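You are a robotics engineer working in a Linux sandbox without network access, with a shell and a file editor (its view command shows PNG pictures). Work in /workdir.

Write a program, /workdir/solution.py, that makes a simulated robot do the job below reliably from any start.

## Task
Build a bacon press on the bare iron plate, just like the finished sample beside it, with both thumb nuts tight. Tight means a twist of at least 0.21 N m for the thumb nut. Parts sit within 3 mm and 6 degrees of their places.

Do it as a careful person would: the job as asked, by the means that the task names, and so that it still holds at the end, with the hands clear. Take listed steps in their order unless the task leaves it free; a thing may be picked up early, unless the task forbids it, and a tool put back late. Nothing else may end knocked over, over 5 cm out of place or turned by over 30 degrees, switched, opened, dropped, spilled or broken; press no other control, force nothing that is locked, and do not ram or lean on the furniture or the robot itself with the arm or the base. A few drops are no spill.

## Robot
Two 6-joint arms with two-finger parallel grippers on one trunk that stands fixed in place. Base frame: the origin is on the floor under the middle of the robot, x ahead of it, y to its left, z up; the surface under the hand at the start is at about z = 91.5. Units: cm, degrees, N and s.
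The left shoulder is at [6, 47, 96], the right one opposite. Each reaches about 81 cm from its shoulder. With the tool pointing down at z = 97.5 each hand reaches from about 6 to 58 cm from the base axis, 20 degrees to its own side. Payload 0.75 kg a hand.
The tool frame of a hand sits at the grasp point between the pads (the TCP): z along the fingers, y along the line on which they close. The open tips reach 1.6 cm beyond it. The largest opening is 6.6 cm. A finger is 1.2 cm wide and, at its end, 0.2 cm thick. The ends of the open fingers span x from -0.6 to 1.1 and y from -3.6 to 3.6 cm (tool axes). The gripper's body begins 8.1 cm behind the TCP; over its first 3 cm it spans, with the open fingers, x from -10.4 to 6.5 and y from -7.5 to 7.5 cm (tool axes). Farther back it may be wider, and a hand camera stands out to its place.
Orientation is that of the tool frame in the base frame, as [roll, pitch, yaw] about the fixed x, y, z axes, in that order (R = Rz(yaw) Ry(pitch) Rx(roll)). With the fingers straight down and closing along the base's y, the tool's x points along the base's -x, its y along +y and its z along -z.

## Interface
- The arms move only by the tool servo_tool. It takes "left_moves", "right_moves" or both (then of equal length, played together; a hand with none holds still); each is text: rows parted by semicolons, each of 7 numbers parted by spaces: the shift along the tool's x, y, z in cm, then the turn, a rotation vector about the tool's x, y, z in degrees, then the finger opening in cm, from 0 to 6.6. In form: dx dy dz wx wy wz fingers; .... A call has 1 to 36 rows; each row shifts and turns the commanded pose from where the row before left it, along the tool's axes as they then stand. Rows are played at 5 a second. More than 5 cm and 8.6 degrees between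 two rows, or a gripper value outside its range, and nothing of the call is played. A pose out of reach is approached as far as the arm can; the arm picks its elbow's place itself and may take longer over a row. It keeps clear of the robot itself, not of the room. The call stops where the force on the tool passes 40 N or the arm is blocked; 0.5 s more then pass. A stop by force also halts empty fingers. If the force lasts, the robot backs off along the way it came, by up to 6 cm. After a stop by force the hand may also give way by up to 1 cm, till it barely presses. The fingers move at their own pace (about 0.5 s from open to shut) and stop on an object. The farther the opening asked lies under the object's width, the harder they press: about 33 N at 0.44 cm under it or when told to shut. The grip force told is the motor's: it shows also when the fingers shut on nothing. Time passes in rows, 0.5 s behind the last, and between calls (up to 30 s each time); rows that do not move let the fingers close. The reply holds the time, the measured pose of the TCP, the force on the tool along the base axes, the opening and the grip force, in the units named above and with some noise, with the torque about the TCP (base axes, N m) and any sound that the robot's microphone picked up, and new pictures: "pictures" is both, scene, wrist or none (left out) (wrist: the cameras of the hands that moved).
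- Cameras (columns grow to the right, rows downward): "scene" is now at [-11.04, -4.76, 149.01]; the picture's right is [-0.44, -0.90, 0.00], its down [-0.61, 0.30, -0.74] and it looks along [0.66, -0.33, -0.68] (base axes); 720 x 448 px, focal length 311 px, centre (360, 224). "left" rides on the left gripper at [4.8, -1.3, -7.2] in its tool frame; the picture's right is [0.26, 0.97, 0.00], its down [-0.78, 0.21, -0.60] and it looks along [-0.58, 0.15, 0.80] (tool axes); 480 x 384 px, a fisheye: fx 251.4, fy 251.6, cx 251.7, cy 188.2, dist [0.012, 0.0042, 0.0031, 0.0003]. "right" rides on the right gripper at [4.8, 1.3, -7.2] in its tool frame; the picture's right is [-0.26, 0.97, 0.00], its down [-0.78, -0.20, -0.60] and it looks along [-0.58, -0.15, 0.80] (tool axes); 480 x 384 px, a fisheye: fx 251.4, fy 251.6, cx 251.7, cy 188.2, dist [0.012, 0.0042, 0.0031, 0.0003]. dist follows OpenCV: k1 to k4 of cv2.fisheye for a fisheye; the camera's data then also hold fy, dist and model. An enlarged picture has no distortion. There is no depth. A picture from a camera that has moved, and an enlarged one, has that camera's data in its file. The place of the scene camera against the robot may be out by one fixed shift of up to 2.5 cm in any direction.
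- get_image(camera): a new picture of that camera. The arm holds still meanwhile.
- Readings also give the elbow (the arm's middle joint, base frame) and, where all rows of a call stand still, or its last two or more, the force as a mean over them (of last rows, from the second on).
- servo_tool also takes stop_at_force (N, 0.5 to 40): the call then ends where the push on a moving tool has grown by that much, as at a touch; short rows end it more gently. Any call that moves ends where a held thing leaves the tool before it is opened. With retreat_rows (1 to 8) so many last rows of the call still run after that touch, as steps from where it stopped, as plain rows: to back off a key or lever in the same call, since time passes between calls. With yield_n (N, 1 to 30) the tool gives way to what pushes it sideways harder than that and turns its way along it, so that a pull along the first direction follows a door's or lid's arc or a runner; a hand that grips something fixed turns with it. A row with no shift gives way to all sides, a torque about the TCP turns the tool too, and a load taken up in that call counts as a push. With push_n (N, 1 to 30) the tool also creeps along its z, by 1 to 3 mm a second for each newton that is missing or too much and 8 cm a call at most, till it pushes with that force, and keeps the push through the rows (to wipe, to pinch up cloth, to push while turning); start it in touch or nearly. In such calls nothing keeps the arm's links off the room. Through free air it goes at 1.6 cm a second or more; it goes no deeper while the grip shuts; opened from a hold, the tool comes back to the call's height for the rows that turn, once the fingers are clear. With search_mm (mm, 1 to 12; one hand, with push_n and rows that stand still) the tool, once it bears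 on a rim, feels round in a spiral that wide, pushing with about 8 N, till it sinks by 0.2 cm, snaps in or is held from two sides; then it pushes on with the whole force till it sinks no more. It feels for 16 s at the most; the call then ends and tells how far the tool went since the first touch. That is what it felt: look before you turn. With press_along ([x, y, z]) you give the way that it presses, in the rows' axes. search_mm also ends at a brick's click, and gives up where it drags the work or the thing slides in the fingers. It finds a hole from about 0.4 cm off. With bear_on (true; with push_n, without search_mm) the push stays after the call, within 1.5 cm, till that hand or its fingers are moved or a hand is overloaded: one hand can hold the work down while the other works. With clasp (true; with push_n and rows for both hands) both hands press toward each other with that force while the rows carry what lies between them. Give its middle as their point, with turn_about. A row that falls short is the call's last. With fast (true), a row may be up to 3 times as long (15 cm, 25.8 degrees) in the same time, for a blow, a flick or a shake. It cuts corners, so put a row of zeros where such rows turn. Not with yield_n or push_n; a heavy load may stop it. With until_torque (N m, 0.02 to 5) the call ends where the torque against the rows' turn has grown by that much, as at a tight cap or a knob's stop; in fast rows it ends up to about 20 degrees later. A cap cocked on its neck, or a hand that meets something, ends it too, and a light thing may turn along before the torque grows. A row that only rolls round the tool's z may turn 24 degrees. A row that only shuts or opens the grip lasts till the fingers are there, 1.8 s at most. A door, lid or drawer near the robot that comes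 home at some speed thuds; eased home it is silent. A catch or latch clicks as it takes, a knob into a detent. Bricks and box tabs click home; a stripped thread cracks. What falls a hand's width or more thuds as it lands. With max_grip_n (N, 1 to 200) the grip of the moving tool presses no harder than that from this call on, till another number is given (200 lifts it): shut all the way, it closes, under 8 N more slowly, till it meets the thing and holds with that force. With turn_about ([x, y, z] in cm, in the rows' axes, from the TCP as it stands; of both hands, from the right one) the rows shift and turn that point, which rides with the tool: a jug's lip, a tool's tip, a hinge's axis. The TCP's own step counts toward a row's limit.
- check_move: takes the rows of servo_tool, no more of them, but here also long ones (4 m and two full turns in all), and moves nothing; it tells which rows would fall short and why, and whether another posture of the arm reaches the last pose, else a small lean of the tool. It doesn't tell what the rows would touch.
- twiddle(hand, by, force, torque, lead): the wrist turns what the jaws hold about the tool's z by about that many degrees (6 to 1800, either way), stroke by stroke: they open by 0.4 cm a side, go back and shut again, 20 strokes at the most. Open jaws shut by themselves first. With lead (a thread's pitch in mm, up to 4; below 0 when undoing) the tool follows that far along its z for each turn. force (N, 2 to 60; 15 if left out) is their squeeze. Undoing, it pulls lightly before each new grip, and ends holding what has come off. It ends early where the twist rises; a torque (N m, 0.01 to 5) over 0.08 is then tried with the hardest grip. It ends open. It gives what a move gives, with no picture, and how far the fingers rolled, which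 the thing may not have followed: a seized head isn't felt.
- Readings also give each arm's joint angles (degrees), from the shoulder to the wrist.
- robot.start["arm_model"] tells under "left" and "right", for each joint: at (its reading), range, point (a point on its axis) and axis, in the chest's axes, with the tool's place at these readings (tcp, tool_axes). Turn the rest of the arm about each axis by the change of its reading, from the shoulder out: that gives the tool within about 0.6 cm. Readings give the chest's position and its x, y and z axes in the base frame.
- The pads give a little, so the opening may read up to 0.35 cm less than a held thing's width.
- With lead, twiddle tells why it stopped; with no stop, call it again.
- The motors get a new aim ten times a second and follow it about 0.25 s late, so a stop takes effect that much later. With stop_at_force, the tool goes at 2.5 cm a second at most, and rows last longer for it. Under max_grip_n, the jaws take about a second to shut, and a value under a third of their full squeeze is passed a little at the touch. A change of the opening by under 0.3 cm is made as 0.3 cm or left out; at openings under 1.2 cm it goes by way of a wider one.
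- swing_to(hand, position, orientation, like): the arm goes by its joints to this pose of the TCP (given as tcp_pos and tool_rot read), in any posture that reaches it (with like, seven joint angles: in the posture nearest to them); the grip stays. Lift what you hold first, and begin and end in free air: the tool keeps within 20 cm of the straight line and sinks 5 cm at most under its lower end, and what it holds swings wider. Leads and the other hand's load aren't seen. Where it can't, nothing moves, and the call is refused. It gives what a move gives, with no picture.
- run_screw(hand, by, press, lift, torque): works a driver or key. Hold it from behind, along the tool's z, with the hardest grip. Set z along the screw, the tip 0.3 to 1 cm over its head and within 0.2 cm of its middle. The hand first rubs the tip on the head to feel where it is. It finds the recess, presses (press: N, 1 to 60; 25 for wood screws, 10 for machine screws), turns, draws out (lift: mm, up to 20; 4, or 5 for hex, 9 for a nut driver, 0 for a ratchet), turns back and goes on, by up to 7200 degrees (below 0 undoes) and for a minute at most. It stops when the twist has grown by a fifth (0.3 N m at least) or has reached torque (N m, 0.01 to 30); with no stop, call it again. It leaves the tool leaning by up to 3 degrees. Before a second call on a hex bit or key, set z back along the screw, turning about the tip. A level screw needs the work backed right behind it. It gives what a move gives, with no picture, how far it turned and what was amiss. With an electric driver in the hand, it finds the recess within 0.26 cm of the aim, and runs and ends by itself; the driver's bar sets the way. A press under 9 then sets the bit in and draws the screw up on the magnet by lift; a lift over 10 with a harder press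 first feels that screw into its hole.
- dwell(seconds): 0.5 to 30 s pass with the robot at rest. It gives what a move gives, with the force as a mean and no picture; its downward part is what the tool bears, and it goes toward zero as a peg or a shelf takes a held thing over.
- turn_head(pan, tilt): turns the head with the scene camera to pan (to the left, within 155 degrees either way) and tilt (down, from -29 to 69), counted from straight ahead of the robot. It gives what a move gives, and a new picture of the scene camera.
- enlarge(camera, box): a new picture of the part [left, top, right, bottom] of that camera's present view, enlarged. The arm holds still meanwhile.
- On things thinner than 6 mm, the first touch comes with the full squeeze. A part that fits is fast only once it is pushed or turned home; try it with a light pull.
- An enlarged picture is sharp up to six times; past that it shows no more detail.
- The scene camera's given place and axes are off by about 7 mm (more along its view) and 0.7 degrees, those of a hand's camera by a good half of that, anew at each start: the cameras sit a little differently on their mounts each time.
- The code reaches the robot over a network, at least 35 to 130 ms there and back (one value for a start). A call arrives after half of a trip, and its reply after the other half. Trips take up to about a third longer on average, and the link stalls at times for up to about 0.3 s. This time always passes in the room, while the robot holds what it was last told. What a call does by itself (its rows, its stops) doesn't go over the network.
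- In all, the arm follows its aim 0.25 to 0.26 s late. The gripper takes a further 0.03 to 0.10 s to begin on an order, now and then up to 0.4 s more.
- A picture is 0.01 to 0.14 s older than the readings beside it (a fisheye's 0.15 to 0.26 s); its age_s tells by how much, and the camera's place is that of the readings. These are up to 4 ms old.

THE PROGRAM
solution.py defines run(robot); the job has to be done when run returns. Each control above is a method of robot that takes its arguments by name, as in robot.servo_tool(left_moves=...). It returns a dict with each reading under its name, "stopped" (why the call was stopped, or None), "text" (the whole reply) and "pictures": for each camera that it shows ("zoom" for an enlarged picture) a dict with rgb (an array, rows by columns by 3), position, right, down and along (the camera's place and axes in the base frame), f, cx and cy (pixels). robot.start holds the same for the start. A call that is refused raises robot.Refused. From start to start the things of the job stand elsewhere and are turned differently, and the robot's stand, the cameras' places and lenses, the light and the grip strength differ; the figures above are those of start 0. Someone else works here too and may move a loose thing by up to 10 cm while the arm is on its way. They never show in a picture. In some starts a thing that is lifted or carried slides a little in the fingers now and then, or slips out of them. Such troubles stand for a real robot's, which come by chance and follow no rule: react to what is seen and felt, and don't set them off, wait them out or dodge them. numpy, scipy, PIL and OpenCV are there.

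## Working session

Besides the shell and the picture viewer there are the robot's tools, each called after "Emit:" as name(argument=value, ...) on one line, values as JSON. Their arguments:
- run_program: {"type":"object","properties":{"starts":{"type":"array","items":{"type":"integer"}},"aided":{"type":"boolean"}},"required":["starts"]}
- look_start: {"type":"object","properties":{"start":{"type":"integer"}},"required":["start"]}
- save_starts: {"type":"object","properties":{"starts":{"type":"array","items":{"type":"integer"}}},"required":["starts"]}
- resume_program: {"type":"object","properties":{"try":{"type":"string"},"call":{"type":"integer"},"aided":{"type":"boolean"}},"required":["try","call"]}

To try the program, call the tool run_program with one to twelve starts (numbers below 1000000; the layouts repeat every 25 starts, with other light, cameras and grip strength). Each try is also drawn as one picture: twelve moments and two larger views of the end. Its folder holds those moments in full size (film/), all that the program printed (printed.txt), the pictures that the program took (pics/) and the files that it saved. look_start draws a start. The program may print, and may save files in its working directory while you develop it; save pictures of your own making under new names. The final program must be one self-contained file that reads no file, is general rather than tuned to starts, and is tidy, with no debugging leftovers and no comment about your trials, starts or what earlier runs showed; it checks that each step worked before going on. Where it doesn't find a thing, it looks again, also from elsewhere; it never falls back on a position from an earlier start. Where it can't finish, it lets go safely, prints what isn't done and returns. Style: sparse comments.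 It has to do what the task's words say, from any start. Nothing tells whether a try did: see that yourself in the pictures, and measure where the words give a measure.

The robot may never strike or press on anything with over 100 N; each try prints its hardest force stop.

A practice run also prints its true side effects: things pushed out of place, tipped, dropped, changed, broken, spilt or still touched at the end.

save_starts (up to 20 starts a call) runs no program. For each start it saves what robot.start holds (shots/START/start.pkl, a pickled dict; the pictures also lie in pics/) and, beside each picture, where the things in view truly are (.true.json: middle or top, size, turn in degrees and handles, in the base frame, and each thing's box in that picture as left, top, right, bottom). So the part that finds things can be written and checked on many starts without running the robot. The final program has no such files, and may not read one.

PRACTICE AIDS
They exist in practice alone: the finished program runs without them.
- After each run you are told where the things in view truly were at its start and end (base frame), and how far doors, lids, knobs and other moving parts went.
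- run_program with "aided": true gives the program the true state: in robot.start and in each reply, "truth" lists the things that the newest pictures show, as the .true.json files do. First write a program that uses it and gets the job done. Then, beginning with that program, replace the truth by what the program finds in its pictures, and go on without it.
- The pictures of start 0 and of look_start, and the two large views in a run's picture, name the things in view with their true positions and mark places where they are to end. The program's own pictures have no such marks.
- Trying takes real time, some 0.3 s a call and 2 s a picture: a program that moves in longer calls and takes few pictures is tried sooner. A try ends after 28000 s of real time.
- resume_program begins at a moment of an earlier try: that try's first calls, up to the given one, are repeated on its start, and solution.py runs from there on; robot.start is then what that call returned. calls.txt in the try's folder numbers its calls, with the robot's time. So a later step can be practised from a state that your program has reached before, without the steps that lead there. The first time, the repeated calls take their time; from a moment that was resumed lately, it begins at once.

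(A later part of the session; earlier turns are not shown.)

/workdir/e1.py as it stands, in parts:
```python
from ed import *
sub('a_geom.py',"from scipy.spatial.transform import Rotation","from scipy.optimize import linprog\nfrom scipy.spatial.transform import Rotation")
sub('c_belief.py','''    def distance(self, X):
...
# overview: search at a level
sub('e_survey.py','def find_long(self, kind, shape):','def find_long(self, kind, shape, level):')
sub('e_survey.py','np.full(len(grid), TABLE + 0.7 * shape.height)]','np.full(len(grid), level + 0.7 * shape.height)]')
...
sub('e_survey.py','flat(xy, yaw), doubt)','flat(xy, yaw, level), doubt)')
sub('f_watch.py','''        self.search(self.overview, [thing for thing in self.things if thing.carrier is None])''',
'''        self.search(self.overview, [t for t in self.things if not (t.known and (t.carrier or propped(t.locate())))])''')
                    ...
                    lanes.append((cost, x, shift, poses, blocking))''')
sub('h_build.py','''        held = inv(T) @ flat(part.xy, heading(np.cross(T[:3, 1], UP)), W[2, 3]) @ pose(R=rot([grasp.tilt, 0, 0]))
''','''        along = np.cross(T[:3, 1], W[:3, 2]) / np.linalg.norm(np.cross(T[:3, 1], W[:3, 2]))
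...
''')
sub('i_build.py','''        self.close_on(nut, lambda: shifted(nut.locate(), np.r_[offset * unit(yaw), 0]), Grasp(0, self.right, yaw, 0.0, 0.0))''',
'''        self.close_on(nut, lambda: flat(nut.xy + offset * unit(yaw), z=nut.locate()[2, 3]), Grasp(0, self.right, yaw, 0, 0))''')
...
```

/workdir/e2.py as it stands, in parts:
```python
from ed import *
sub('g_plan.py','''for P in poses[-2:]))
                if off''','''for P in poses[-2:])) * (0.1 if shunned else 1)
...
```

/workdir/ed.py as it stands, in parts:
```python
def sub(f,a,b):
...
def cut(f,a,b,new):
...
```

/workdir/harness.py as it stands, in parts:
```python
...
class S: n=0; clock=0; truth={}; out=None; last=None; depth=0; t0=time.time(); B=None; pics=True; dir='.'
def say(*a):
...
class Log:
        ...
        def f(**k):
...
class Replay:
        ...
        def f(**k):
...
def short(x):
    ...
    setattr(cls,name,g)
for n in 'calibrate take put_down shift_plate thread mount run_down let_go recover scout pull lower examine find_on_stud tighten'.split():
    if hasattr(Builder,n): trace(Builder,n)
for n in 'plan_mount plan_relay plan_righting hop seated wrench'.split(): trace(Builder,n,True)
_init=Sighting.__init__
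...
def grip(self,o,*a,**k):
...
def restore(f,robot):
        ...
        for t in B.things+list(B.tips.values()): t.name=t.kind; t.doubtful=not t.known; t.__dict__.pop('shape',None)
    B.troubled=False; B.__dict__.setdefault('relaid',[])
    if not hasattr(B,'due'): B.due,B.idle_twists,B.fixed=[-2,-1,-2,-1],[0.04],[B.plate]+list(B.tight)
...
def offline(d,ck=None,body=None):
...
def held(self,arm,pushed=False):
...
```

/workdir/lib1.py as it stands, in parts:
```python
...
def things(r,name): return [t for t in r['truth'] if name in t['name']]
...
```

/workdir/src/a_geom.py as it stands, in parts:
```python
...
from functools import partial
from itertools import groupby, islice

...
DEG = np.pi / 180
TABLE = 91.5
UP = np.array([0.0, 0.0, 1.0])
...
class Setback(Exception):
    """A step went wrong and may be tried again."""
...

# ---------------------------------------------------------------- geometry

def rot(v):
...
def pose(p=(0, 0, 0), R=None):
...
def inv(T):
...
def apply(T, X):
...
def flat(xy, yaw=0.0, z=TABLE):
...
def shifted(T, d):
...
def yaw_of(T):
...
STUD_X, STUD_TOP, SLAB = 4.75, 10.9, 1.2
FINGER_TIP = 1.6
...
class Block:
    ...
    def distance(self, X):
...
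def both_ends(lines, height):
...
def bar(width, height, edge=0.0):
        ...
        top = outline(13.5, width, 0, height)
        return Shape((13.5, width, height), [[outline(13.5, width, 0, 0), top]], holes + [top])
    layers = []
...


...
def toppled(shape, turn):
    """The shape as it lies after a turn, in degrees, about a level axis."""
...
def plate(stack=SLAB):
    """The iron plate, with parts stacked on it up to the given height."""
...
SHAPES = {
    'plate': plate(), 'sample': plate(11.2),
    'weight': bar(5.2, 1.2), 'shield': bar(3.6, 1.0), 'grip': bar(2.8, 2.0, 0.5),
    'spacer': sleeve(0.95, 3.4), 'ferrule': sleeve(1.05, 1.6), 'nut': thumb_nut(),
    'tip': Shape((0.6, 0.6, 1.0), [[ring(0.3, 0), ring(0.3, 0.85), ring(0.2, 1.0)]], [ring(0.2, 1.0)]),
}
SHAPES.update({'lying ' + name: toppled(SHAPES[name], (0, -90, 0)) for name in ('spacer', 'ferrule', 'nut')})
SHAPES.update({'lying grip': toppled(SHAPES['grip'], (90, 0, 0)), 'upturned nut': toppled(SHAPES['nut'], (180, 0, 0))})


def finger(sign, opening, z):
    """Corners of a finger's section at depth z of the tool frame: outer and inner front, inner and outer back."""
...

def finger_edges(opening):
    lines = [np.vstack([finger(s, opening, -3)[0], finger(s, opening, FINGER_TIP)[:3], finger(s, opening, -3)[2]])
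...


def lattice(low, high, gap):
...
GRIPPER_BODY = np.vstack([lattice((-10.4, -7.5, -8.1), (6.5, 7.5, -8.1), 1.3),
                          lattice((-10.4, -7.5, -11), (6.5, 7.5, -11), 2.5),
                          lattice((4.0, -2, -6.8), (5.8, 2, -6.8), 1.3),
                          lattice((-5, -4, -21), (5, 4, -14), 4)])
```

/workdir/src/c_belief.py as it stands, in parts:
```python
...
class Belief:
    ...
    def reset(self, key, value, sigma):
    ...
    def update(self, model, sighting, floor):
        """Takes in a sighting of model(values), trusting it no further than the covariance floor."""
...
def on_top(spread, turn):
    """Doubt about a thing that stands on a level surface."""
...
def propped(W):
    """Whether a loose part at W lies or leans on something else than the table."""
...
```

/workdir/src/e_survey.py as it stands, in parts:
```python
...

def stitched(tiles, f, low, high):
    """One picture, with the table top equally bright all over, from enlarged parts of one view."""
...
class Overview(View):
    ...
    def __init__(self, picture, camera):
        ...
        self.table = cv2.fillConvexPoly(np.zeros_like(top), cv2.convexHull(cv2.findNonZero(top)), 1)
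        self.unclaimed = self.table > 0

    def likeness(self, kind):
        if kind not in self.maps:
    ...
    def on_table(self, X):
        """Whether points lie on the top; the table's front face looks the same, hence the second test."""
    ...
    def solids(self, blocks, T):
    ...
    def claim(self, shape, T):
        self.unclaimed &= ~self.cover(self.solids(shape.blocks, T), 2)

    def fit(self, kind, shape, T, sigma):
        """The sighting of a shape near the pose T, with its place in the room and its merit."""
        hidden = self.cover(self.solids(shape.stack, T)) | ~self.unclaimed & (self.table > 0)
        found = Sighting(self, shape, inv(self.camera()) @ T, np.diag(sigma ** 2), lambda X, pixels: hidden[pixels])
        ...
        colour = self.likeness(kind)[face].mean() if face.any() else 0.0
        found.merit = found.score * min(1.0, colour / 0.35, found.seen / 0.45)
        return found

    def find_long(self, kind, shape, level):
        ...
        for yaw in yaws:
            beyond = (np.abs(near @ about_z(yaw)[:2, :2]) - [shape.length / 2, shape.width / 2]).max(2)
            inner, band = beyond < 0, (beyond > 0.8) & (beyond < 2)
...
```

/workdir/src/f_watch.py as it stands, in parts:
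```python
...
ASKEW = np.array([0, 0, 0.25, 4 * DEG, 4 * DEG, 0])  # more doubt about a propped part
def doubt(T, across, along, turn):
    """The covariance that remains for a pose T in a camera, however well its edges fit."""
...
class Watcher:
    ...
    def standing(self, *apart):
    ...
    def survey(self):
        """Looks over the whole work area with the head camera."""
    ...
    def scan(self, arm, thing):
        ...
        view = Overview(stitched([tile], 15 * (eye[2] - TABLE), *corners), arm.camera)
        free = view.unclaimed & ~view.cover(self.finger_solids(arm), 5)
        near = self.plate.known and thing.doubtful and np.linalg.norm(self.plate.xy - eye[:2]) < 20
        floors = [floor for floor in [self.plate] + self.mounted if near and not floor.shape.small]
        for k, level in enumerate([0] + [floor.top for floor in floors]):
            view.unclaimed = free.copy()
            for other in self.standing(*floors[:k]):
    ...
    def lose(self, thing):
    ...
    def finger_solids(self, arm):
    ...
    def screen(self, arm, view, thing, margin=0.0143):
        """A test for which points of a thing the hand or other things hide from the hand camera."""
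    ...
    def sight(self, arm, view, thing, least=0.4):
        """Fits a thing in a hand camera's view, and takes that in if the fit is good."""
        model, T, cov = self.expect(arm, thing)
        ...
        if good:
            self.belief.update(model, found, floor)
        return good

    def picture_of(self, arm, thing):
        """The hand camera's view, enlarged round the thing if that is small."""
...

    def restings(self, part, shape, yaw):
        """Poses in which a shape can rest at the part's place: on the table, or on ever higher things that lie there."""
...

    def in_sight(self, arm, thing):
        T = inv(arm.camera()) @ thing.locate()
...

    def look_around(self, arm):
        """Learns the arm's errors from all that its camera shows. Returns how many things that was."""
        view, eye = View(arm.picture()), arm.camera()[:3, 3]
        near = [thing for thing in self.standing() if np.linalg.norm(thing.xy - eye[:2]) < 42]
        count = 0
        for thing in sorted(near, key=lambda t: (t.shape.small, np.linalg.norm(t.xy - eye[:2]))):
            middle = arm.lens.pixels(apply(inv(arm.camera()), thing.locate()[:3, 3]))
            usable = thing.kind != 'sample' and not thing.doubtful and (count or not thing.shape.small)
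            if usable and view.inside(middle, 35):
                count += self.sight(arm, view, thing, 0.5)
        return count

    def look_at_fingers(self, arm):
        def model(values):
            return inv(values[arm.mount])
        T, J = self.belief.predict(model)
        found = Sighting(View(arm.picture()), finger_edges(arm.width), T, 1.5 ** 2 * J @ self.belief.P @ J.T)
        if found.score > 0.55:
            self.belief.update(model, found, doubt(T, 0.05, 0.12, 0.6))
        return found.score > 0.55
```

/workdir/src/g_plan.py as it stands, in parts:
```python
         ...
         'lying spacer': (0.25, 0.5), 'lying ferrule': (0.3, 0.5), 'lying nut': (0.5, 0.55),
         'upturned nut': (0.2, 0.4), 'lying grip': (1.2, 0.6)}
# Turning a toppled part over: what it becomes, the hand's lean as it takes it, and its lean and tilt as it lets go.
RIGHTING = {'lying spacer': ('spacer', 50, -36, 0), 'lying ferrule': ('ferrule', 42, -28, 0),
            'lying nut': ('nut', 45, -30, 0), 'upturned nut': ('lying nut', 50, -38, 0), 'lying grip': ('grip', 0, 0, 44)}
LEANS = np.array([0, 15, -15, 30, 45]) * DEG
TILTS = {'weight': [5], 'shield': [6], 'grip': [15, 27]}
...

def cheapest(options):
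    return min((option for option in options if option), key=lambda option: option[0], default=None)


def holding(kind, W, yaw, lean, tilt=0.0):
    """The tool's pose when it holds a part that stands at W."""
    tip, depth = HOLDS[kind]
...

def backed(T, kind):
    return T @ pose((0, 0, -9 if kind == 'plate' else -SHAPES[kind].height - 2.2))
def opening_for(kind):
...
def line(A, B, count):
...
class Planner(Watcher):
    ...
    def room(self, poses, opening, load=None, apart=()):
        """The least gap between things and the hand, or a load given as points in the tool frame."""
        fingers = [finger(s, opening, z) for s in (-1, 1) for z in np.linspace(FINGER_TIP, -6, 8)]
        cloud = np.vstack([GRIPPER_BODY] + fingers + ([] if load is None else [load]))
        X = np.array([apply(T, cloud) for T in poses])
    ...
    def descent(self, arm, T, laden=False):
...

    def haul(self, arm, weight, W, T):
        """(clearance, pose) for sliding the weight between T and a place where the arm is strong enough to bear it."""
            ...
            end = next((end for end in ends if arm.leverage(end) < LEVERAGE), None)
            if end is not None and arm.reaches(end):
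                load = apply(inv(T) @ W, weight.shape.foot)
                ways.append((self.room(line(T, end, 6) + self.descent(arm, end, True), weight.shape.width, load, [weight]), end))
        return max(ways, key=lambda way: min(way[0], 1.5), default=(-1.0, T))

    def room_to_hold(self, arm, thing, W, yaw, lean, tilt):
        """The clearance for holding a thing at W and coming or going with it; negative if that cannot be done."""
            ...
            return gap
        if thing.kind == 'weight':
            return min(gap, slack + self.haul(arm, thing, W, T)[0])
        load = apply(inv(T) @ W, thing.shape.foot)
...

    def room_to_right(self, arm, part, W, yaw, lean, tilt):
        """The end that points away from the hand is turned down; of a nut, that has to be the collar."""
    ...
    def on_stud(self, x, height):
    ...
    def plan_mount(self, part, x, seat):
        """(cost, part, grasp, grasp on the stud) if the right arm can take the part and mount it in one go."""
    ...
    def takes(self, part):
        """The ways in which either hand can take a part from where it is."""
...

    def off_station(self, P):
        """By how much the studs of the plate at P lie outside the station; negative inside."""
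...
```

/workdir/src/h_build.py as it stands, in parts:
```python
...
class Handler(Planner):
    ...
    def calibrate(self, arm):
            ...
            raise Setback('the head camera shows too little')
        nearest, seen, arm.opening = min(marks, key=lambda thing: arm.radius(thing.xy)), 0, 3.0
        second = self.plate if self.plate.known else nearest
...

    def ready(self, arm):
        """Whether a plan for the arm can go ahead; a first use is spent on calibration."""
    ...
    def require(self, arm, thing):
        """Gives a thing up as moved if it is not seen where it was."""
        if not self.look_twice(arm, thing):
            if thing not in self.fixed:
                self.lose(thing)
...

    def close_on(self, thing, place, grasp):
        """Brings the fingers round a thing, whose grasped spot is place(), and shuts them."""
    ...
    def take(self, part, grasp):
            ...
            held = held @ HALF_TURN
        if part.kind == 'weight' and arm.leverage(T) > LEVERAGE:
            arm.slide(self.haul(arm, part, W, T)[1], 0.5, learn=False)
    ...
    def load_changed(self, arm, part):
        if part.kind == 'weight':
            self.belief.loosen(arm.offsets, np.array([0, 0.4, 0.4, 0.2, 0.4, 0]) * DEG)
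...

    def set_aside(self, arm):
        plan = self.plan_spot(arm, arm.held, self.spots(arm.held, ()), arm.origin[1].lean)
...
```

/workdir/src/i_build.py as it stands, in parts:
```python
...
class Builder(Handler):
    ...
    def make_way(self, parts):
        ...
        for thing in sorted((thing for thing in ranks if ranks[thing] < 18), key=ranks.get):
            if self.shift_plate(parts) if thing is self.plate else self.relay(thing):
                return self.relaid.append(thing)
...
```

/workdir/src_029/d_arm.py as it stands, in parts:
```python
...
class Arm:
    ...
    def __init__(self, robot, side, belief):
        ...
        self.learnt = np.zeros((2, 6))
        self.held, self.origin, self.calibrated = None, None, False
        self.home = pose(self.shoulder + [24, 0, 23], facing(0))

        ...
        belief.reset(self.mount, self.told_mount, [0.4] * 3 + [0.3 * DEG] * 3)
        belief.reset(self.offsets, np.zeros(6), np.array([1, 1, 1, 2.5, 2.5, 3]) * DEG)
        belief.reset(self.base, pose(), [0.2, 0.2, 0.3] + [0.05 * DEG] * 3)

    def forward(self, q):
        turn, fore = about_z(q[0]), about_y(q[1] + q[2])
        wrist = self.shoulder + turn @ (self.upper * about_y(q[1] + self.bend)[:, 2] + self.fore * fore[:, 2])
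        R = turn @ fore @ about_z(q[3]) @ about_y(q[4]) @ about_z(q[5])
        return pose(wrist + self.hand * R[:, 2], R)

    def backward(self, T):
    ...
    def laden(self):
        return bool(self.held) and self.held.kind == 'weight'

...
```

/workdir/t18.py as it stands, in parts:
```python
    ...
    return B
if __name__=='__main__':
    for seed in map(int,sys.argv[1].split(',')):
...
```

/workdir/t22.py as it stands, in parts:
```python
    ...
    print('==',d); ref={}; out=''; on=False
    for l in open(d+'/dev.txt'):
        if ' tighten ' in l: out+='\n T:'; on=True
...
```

```bash
cd /workdir && cat > e3.py <<'E'
from ed import *
# shapes
sub('a_geom.py',"top]], holes + [top])","top]], both_ends(holes + [top], height))")
sub('a_geom.py',"""SHAPES.update({'lying grip': toppled(SHAPES['grip'], (90, 0, 0)), 'upturned nut': toppled(SHAPES['nut'], (180, 0, 0))})
""","""SHAPES.update({'lying ' + name: toppled(SHAPES[name], (90, 0, 0)) for name in ('weight', 'shield', 'grip')})
SHAPES['upturned nut'] = toppled(SHAPES['nut'], (180, 0, 0))
""")
sub('a_geom.py','''def finger_edges(opening):''','''def finger_cloud(opening):
    """Points on both fingers, so close together on the outer faces that no stud fits between them."""
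    sections = [finger(sign, opening, z) for sign in (-1, 1) for z in np.linspace(FINGER_TIP, -7, 9)]
    return np.vstack(sections + [np.linspace(X[0], X[3], int(X[0, 0] - X[3, 0]) + 2)[1:-1] for X in sections])


def finger_edges(opening):''')
sub('g_plan.py','''        fingers = [finger(s, opening, z) for s in (-1, 1) for z in np.linspace(FINGER_TIP, -6, 8)]
        cloud = np.vstack([GRIPPER_BODY] + fingers + ([] if load is None else [load]))''',
'''        cloud = np.vstack([GRIPPER_BODY, finger_cloud(opening)] + ([] if load is None else [load]))''')
sub('g_plan.py',"""'upturned nut': (0.2, 0.4), 'lying grip': (1.2, 0.6)}""","""'upturned nut': (0.2, 0.4), 'lying grip': (1.2, 0.6), 'lying weight': (3.4, 0.7), 'lying shield': (2.0, 0.6)}""")
sub('g_plan.py',"""'upturned nut': ('lying nut', 50, -38, 0), 'lying grip': ('grip', 0, 0, 44)}""","""'upturned nut': ('lying nut', 50, -38, 0),
            'lying grip': ('grip', 0, 0, 44), 'lying weight': ('weight', 0, 0, 30), 'lying shield': ('shield', 0, 0, 33)}""")
sub('d_arm.py',"self.held.kind == 'weight'","self.held.name == 'weight'")
sub('h_build.py',"if part.kind == 'weight' and arm.leverage","if part.name == 'weight' and arm.leverage")
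sub('h_build.py',"if part.kind == 'weight':","if part.name == 'weight':")
sub('g_plan.py',"""                if thing.kind == 'weight':
                    cost += 0.15 * max(0, arm.leverage(holding('weight', W, *angles))""","""                if thing.name == 'weight':
                    cost += 0.15 * max(0, arm.leverage(holding(thing.kind, W, *angles))""")
# overview: what is claimed is hidden, also beyond the table's outline
sub('e_survey.py','''        self.unclaimed = self.table > 0

''','''        self.claimed = np.zeros(top.shape, bool)

    @property
    def unclaimed(self):
        return (self.table > 0) & ~self.claimed

''')
sub('e_survey.py',"self.unclaimed &= ~self.cover(self.solids(shape.blocks, T), 2)","self.claimed |= self.cover(self.solids(shape.blocks, T), 2)")
sub('e_survey.py',"| ~self.unclaimed & (self.table > 0)","| self.claimed")
sub('e_survey.py',"[shape.length / 2, shape.width / 2]).max(2)","[shape.length / 2, max(shape.width, shape.height) / 2]).max(2)")
sub('e_survey.py',"found.seen / 0.45)\n","found.seen / 0.45) - unlikely(kind)\n")
sub('e_survey.py','''def stitched(''','''def unlikely(kind):
    """The handicap for taking a bar to stand on its edge, which looks much like lying flat."""
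    return 0.07 * (kind.startswith('lying') and not SHAPES[kind].small)


def stitched(''')
sub('f_watch.py','''        free = view.unclaimed & ~view.cover(self.finger_solids(arm), 5)
''','')
sub('f_watch.py',"view.unclaimed = free.copy()","view.claimed = view.cover(self.finger_solids(arm), 5)")
# identify in two rounds
cut('f_watch.py','    def restings(','    def in_sight(','''    def restings(self, part, shape, W):
        """Poses in which a shape can rest at the place W on the table: there, or on ever higher things."""
        half = np.array([shape.length, shape.width, 0]) / 2
        X = lattice(-half, half, 0.4)
        X = X[shape.blocks[0].distance(X) < 0.05]
        heights, poses = np.zeros(len(X)), [W]
        for other in sorted(self.standing(part, self.sample), key=lambda other: other.top):
            under = other.shape.blocks[0].distance(apply(inv(other.locate()) @ W, X) * [1, 1, 0]) < 0.5
            if under.any():
                heights[under] = other.top
                z, a, b = linprog([1, 0, 0], -np.c_[np.ones(len(X)), X[:, :2]], -heights, bounds=(None, None)).x
                poses += [W @ pose(z * UP, rot([b, -a, 0]))] * int(np.hypot(a, b) < 0.7)
        return poses

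    def identify(self, arm, part):
        """Sees which way up a part lies and on what, and tells whether it is there at all."""
        view, camera = self.picture_of(arm, part), arm.camera()
        hidden = self.screen(arm, view, part)

        def fits(kind, xy, yaw):
            shape = SHAPES[kind]
            for W in self.restings(part, shape, flat(xy, yaw)):
                T, sigma = inv(camera) @ W, on_top(0.8 if shape.small else 1.1, 0 if shape.round else 12)
                found = Sighting(view, shape, T, np.diag((sigma + ASKEW * propped(W)) ** 2) + doubt(T, 0.1, 0.3, 1.0), hidden)
                place = camera @ found.T
                place = place if propped(W) else flat(place[:2, 3], yaw_of(place))
                gap = min(other.distance(apply(place, shape.foot)).min() for other in self.standing(part))
                handicap = unlikely(kind) + 0.04 * propped(W) - 0.3 * min(0, gap + 0.4)
                yield handicap - found.score * min(1.0, found.seen / 0.5), kind, place

        yaws = bearings if part.shape.small else lambda kind: [yaw_of(part.locate())]
        firsts = [cheapest(fit for yaw in yaws(kind) for fit in fits(kind, part.xy, yaw)) for kind in part.kinds]
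        _, part.kind, W = cheapest(firsts + [fit for _, kind, W in firsts for fit in fits(kind, W[:2, 3], yaw_of(W))])
        part.put(W, on_top(0.5, 4) + ASKEW * propped(W))
        return self.sight(arm, view, part)

''')
sub('g_plan.py','''def cheapest(options):
    return min((option for option in options if option), key=lambda option: option[0], default=None)


''','')
sub('a_geom.py','''# ---------------------------------------------------------------- geometry
''','''def cheapest(options):
    return min((option for option in options if option), key=lambda option: option[0], default=None)


# ---------------------------------------------------------------- geometry
''')
# first lock
sub('f_watch.py','''and takes that in if the fit is good."""''','''and takes that in if the fit is good. Returns its score then."""''')
sub('f_watch.py','''            self.belief.update(model, found, floor)
        return good''','''            self.belief.update(model, found, floor)
        return found.score * good''')
cut('f_watch.py','    def look_around(','    def look_at_fingers(','''    def look_around(self, arm):
        """Learns the arm's errors from all that its camera shows, and tells whether that was convincing.

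        While the errors are large, a bar may be taken for its neighbour; so each is tried as the first."""
        view, eye, belief = View(arm.picture()), arm.camera()[:2, 3], self.belief
        near = [thing for thing in self.standing(self.sample) if np.linalg.norm(thing.xy - eye) < 42 and not thing.doubtful]
        near.sort(key=lambda thing: (thing.shape.small, np.linalg.norm(thing.xy - eye)))

        def score(thing):
            middle = arm.lens.pixels(apply(inv(arm.camera()), thing.locate()[:3, 3]))
            return view.inside(middle, 35) and self.sight(arm, view, thing, 0.5)

        outcomes = [(0.62, belief.value, belief.P)]
        for first in (thing for thing in near if not thing.shape.small):
            _, belief.value, belief.P = outcomes[0]
            total = score(first)
            total += sum(score(thing) for thing in near if total and thing is not first)
            outcomes.append((total, belief.value, belief.P))
        total, belief.value, belief.P = max(outcomes, key=lambda outcome: outcome[0])
        return total > outcomes[0][0]

''')
sub('d_arm.py','''        self.held, self.origin, self.calibrated = None, None, False
''','''        self.held = self.origin = None
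''')
sub('d_arm.py','''        belief.reset(self.offsets, np.zeros(6), np.array([1, 1, 1, 2.5, 2.5, 3]) * DEG)
        belief.reset(self.base, pose(), [0.2, 0.2, 0.3] + [0.05 * DEG] * 3)
''','''        belief.reset(self.base, pose(), [0.2, 0.2, 0.3] + [0.05 * DEG] * 3)
        self.forget()

    def forget(self):
        """Gives up what was learnt about the errors of the joints."""
        self.belief.reset(self.offsets, np.zeros(6), np.array([1, 1, 1, 2.5, 2.5, 3]) * DEG)
        self.calibrated, self.misses = False, 0
''')
cut('h_build.py','''        nearest, seen, arm.opening =''','    def ready(','''        nearest, arm.opening = min(marks, key=lambda thing: arm.radius(thing.xy)), 3.0
        second, fingers_seen, views = self.plate if self.plate.known else nearest, False, 0
        for thing, turn, lean in ((nearest, 0, 0), (second, 0, 15), (nearest, 65, 0), (nearest, -65, 0)):
            self.overlook(arm, thing.xy, turn, lean)
            fingers_seen = fingers_seen or self.look_at_fingers(arm)
            views += self.look_around(arm)
        arm.calibrated = fingers_seen and views > 1
        if not arm.calibrated:
            arm.forget()
            raise Setback('the %s hand camera shows too little' % arm.side)

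''')
cut('h_build.py','''        if not self.look_twice(arm, thing):
            if thing not in''','    def close_on(','''        arm.misses = 0 if self.look_twice(arm, thing) else arm.misses + 1
        if arm.misses:
            if thing not in self.fixed:
                self.lose(thing)
            if arm.misses > 1 + (arm is self.right):
                arm.forget()
            raise Setback('the %s is not where it was' % thing.name)

''')
# haul stays on the table; room_to_grip; dragging a bar out
sub('g_plan.py','''            if end is not None and arm.reaches(end):
                load = apply(inv(T) @ W, weight.shape.foot)
''','''            load = apply(inv(T) @ W, weight.shape.foot)
            if end is not None and arm.reaches(end) and self.supported(apply(end, load), apply(T, load)):
''')
sub('g_plan.py','''    def haul(self''','''    def supported(self, feet, before):
        """Whether a part that is slid from one footprint to another stays well on the table."""
        inside = [self.overview.on_table(X * [1, 1, 0] + [-1.5, 0, TABLE]).mean() for X in (feet, before)]
        return inside[0] >= inside[1]

    def haul(self''')
cut('g_plan.py','    def room_to_hold(','    def room_to_right(','''    def room_to_grip(self, arm, thing, W, yaw, lean, tilt):
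        """The clearance for the open hand to get round a thing at W; negative if that cannot be done."""
        apart = () if thing is self.plate else (thing,)
        T = holding(thing.kind, eased(W) if apart else W, yaw, lean, tilt)
        back = backed(T, thing.kind)
        if not (arm.reaches(T, 5, thing.name == 'weight') and arm.reaches(back, 5)):
            return -1.0
        return self.room(line(T, back, 5) + self.descent(arm, back), opening_for(thing.kind), apart=apart)

    def room_to_hold(self, arm, thing, W, *angles):
        """The same for also coming or going with it."""
        gap = self.room_to_grip(arm, thing, W, *angles)
        if gap < 0 or thing is self.plate:
            return gap
        slack, W = 0.8 * propped(W), eased(W)
        T = holding(thing.kind, W, *angles)
        if thing.name == 'weight':
            return min(gap, slack + self.haul(arm, thing, W, T)[0])
        load = apply(inv(T) @ W, thing.shape.foot)
        return min(gap, slack + self.room(self.descent(arm, T), thing.shape.width, load, [thing]))

''')
sub('g_plan.py','''def backed(T, kind):''','''def eased(W):
    """The pose at which clearances are judged for a part at W: if it is propped, the hand may graze its prop."""
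    return shifted(W, 0.8 * propped(W) * UP)


def backed(T, kind):''')
sub('g_plan.py','''    def off_station(self, P):''','''    def outlets(self, part):
        """(cost, shift) for sliding a bar to a free place without meeting anything, the cheapest first."""
        W, others = part.locate(), self.standing(part)
        feet, shifts = apply(W, part.shape.foot), lattice((-20, -20, 0), (20, 20, 0), 2.0)
        posts = np.vstack([self.on_stud(x, 0)[:3, 3] for x in (-STUD_X, STUD_X)] + [
            apply(other.locate(), other.shape.foot) for other in others if TABLE + other.top > feet[:, 2].max() + 0.5])
        ends = (feet + shifts[:, None]) * [1, 1, 0] + TABLE * UP
        gap = np.min([other.distance(ends) for other in others], axis=(0, 2))
        length = np.linalg.norm(shifts, axis=1)
        cost = 0.2 * length + 0.3 * np.maximum(self.right.radius(ends[:, -1]) - 48, 0) + np.maximum(5 - gap, 0)
        free = (gap > 2.5) & (length > 3) & self.overview.on_table(ends - [2, 0, 0]).all(1)
        for i in sorted(np.nonzero(free)[0], key=cost.item):
            passing = posts - np.linspace(0, 1, 30)[:, None, None] * shifts[i]
            gaps = part.shape.blocks[0].distance(apply(inv(W), passing) * [1, 1, 0])
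            if np.all(gaps.min(0) > np.minimum(0.7, gaps[0] - 0.15)):
                yield cost[i], shifts[i]

    def plan_drag(self, part):
        """(cost, grasp, its place along the bar, shift) for drawing a hemmed-in bar out by one end, or None."""
        outlets, plans = list(islice(self.outlets(part), 25)), []
        for arm, lean, x in product(self.arms, LEANS, (-5.5, -3.0, 3.0, 5.5)):
            W = part.locate() @ pose((x, 0, 0))
            grasp = self.grasp(arm, part, W, lean, clearance=self.room_to_grip)
            for cost, shift in outlets if grasp else ():
                T = holding(part.kind, eased(W), *grasp[2:])
                if (self.room_to_grip(arm, part, flat(W[:3, 3] + shift), *grasp[2:]) > 0.25
                        and self.room(line(T, shifted(T, shift), 20), part.shape.width, apart=[part]) > 0.25):
                    plans.append((grasp.cost + cost, grasp, x, shift))
                    break
        return cheapest(plans)

    def off_station(self, P):''')
sub('a_geom.py','groupby, islice','groupby, islice, product')
sub('h_build.py','''    def set_aside(''','''    def drag(self, part):
        """Draws a bar out of a tight place by one end. Returns whether there was a way."""
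        plan = not part.shape.small and self.plan_drag(part)
        if plan and self.ready(plan[1].arm):
            _, grasp, x, shift = plan
            arm, part.doubtful = grasp.arm, True
            self.close_on(part, lambda: part.locate() @ pose((x, 0, 0)), grasp)
            drop = apply(part.locate(), (x, 0, 0))[2] - TABLE
            part.put(flat(part.xy + shift[:2], yaw_of(part.locate())), on_top(1, 10))
            arm.slide(shifted(arm.locate(), shift), 0.8, learn=False)
            arm.slide(shifted(arm.locate(), -drop * UP), 0.5, learn=False)
            arm.grip(opening_for(part.kind))
            arm.slide(backed(arm.locate(), part.kind))
        return bool(plan)

    def set_aside(''')
sub('i_build.py',"else self.relay(thing):","else self.relay(thing) or self.drag(thing):")
E
python3 e3.py && python3 - <<'E'
s=open('/workdir/harness.py').read()
s=s.replace("for n in 'calibrate take","for n in 'drag calibrate take").replace("'plan_mount plan_relay","'plan_drag look_around plan_mount plan_relay")
s=s.replace("    B.troubled=False; B.__dict__","    for a in B.arms: a.__dict__.setdefault('misses',0)\n    B.troubled=False; B.__dict__")
open('/workdir/harness.py','w').write(s)
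E
cat > t29.py <<'E'
# replay: identification of dropped bars, and the plans that follow
from harness import *
import re,io,contextlib
def one(d,n):
    cks=sorted(int(f[2:6]) for f in os.listdir(d) if f.startswith('ck')); lines=open(d+'/dev.txt').read().split('\n')
    ck=max(c for c in cks if c<n)
    # begin where it was lost
    lost=[int(l[:4]) for l in lines if ('PRINT Setback' in l) and int(l[:4])<n]
    ck=min(c for c in cks if c>=lost[-1]) if lost else ck
    def body(B):
        B.troubled=False
        while S.n<n: B.go_home(); B.survey(); B.advance()
        part=next(t for t in B.things if t.name==name); t=time.time()
        say('RES',part.kind,'mount',bool(part.kind==name and B.plan_mount(part,0,1.2)),'takes',len(list(B.takes(part))),'right',part.kind in RIGHTING and short(B.plan_righting(part,())),'drag',short(B.plan_drag(part)),'%.1fs'%(time.time()-t))
    name=next(l for l in lines if 'IDENT' in l and int(l[:4])==n).split()[3].replace('lying','weight'); f=io.StringIO()
    with contextlib.redirect_stdout(f):
        try: offline(d,ck,body)
        except SystemExit as e: print('RES',e)
        except Setback as e: print('RES',e)
    out=f.getvalue().split('\n'); print(d[5:],n,*[re.sub(r' +',' ',l[11:]) for l in out if 'IDENT' in l][-1:],'\n     ',*[l[l.index('RES'):] for l in out if 'RES' in l],flush=True)
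if __name__=='__main__':
  for a in sys.argv[1:]:
    d,ns=a.split(':')
    for n in ns.split(','): one('runs/'+d,int(n))
E
export OMP_NUM_THREADS=1; timeout 550 python3 t29.py 030_start1:124,167,225 030_start4:190,231 030_start6:97,164 030_start9:162,193,223 030_start10:203,234,264 030_start12:237 030_start13:190,271,300 030_start14:184 030_start15:176 2>&1 | cut -c1-230
```

```text
030_start1 124  IDENT weight {'weight': '0.71/0.92', 'lying weight': '0.44/0.82'} true [ 45.7 -33.5 93.2] err [ 0.58 -0.29 0.47] yaw -1.3 tilt 9/8.9 
      RES weight mount True takes 5 right False drag (15.59,(6.22,right,1.32,0.79,-0.00),-3.00,[20.  4.  0.]) 0.7s
030_start1 167  IDENT weight {'weight': '0.68/1.00', 'lying weight': '0.51/0.98'} true [ 36.8 -26.9 93.1] err [ 0.82 -0.1 0.14] yaw 0.5 tilt 11/9.2 
      RES weight mount True takes 5 right False drag None 0.6s
030_start1 225 
      RES the right arm stopped (far from its aim)
030_start4 190  IDENT weight {'weight': '0.73/0.80', 'lying weight': '0.57/0.74'} true [ 46.7 -25. 93.3] err [ 0.76 -0.01 -0.05] yaw 1.5 tilt 0/3.4 
      RES weight mount False takes 0 right False drag (8.96,(5.07,right,1.63,0.52,-0.00),-5.50,[8. 0. 0.]) 0.5s
030_start4 231  IDENT weight {'weight': '0.64/1.00', 'lying weight': '0.46/0.98'} true [ 40. -27.1 93.3] err [ 0.53 -0.13 0.45] yaw -0.3 tilt 180/0.7 
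      RES weight mount False takes 0 right False drag None 0.2s
030_start6 97  IDENT weight {'weight': '0.78/1.00', 'lying weight': '0.34/1.00'} true [43.5 1.1 92.1] err [0.6 0.08 0. ] yaw -0.6 tilt 0/0.0 
      RES weight mount False takes 7 right False drag (6.33,(2.43,left,-1.62,0.26,0.00),5.50,[ 0. -4.  0.]) 1.1s
030_start6 164  IDENT weight {'weight': '0.66/0.73', 'lying weight': '0.29/0.85'} true [ 47.9 -24.6 93.3] err [ 0.08 -0.32 0.36] yaw -0.8 tilt 0/2.4 
      RES weight mount False takes 0 right False drag None 0.4s
030_start9 162  IDENT weight {'weight': '0.75/0.96', 'lying weight': '0.48/0.96'} true [ 50.1 -22.2 92.7] err [ 0.42 -0.24 0.29] yaw -0.9 tilt 167/15.0 
      RES weight mount True takes 4 right False drag (4.17,(0.29,right,1.40,0.00,-0.00),-5.50,[ 4. -2.  0.]) 0.5s
030_start9 193  IDENT weight {'weight': '0.73/0.90', 'lying weight': '0.48/0.82'} true [ 46.5 -23.8 93.3] err [ 0.6 -0.29 0.01] yaw -0.0 tilt 180/2.8 
      RES weight mount True takes 1 right False drag (9.48,(5.19,right,1.47,0.52,-0.00),-5.50,[8. 0. 0.]) 0.5s
030_start9 223  IDENT weight {'weight': '0.71/0.90', 'lying weight': '0.34/0.65'} true [ 46.5 -25.9 93.3] err [ 0.44 -0.46 0.3 ] yaw 0.0 tilt 180/1.4 
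      RES weight mount False takes 0 right False drag (6.83,(2.16,right,1.52,0.26,-0.00),-5.50,[8. 2. 0.]) 0.6s
030_start10 203  IDENT weight {'weight': '0.74/1.00', 'lying weight': '0.48/0.63'} true [ 35.9 -19.8 93.3] err [-0.35 -0.78 -0.03] yaw -0.7 tilt 180/1.7 
      RES weight mount True takes 5 right False drag None 0.5s
030_start10 234  IDENT weight {'weight': '0.78/0.96', 'lying weight': '0.49/0.97'} true [ 46.6 -21. 92.8] err [-0.46 -0.95 0.02] yaw -0.4 tilt 15/16.5 
      RES weight mount True takes 5 right False drag None 0.9s
030_start10 264  IDENT weight {'weight': '0.73/0.89', 'lying weight': '0.44/0.97'} true [ 48.1 -20. 92.1] err [-0.41 -0.96 0. ] yaw -0.8 tilt 180/0.0 
      RES weight mount False takes 0 right False drag None 0.4s
030_start12 237  IDENT weight {'weight': '0.73/1.00', 'lying weight': '0.41/0.93'} true [ 37. -22. 93.3] err [ 1.2 -0.31 0.13] yaw -1.4 tilt 0/0.6 
      RES weight mount False takes 1 right False drag None 0.5s
030_start13 190  IDENT weight {'weight': '0.74/0.83', 'lying weight': '0.48/0.57'} true [ 44.8 -33.5 93.3] err [-0.07 -0.11 0.02] yaw 0.8 tilt 0/1.3 
      RES weight mount True takes 2 right False drag None 0.5s
030_start13 271  IDENT weight {'weight': '0.81/0.91', 'lying weight': '0.39/0.86'} true [ 41.1 -34. 92.7] err [ 0.17 -0.19 0.16] yaw 0.2 tilt 166/14.4 
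      RES weight mount True takes 5 right False drag (5.01,(0.66,right,-1.29,0.00,0.00),-3.00,[  0. -12.   0.]) 1.2s
030_start13 300  IDENT weight {'weight': '0.77/0.91', 'lying weight': '0.32/0.51'} true [ 52.5 -28.1 93.1] err [ 0.22 -0.23 -0.02] yaw -0.9 tilt 157/23.3 
      RES weight mount False takes 0 right False drag None 0.0s
030_start14 184  IDENT weight {'weight': '0.72/0.67', 'lying weight': '0.45/0.83'} true [ 46.8 -22.3 93.3] err [ 1.45 -0.25 0.06] yaw 0.2 tilt 0/3.5 
      RES weight mount False takes 0 right False drag None 0.9s
030_start15 176 
      RES the right arm stopped (far from its aim)
```

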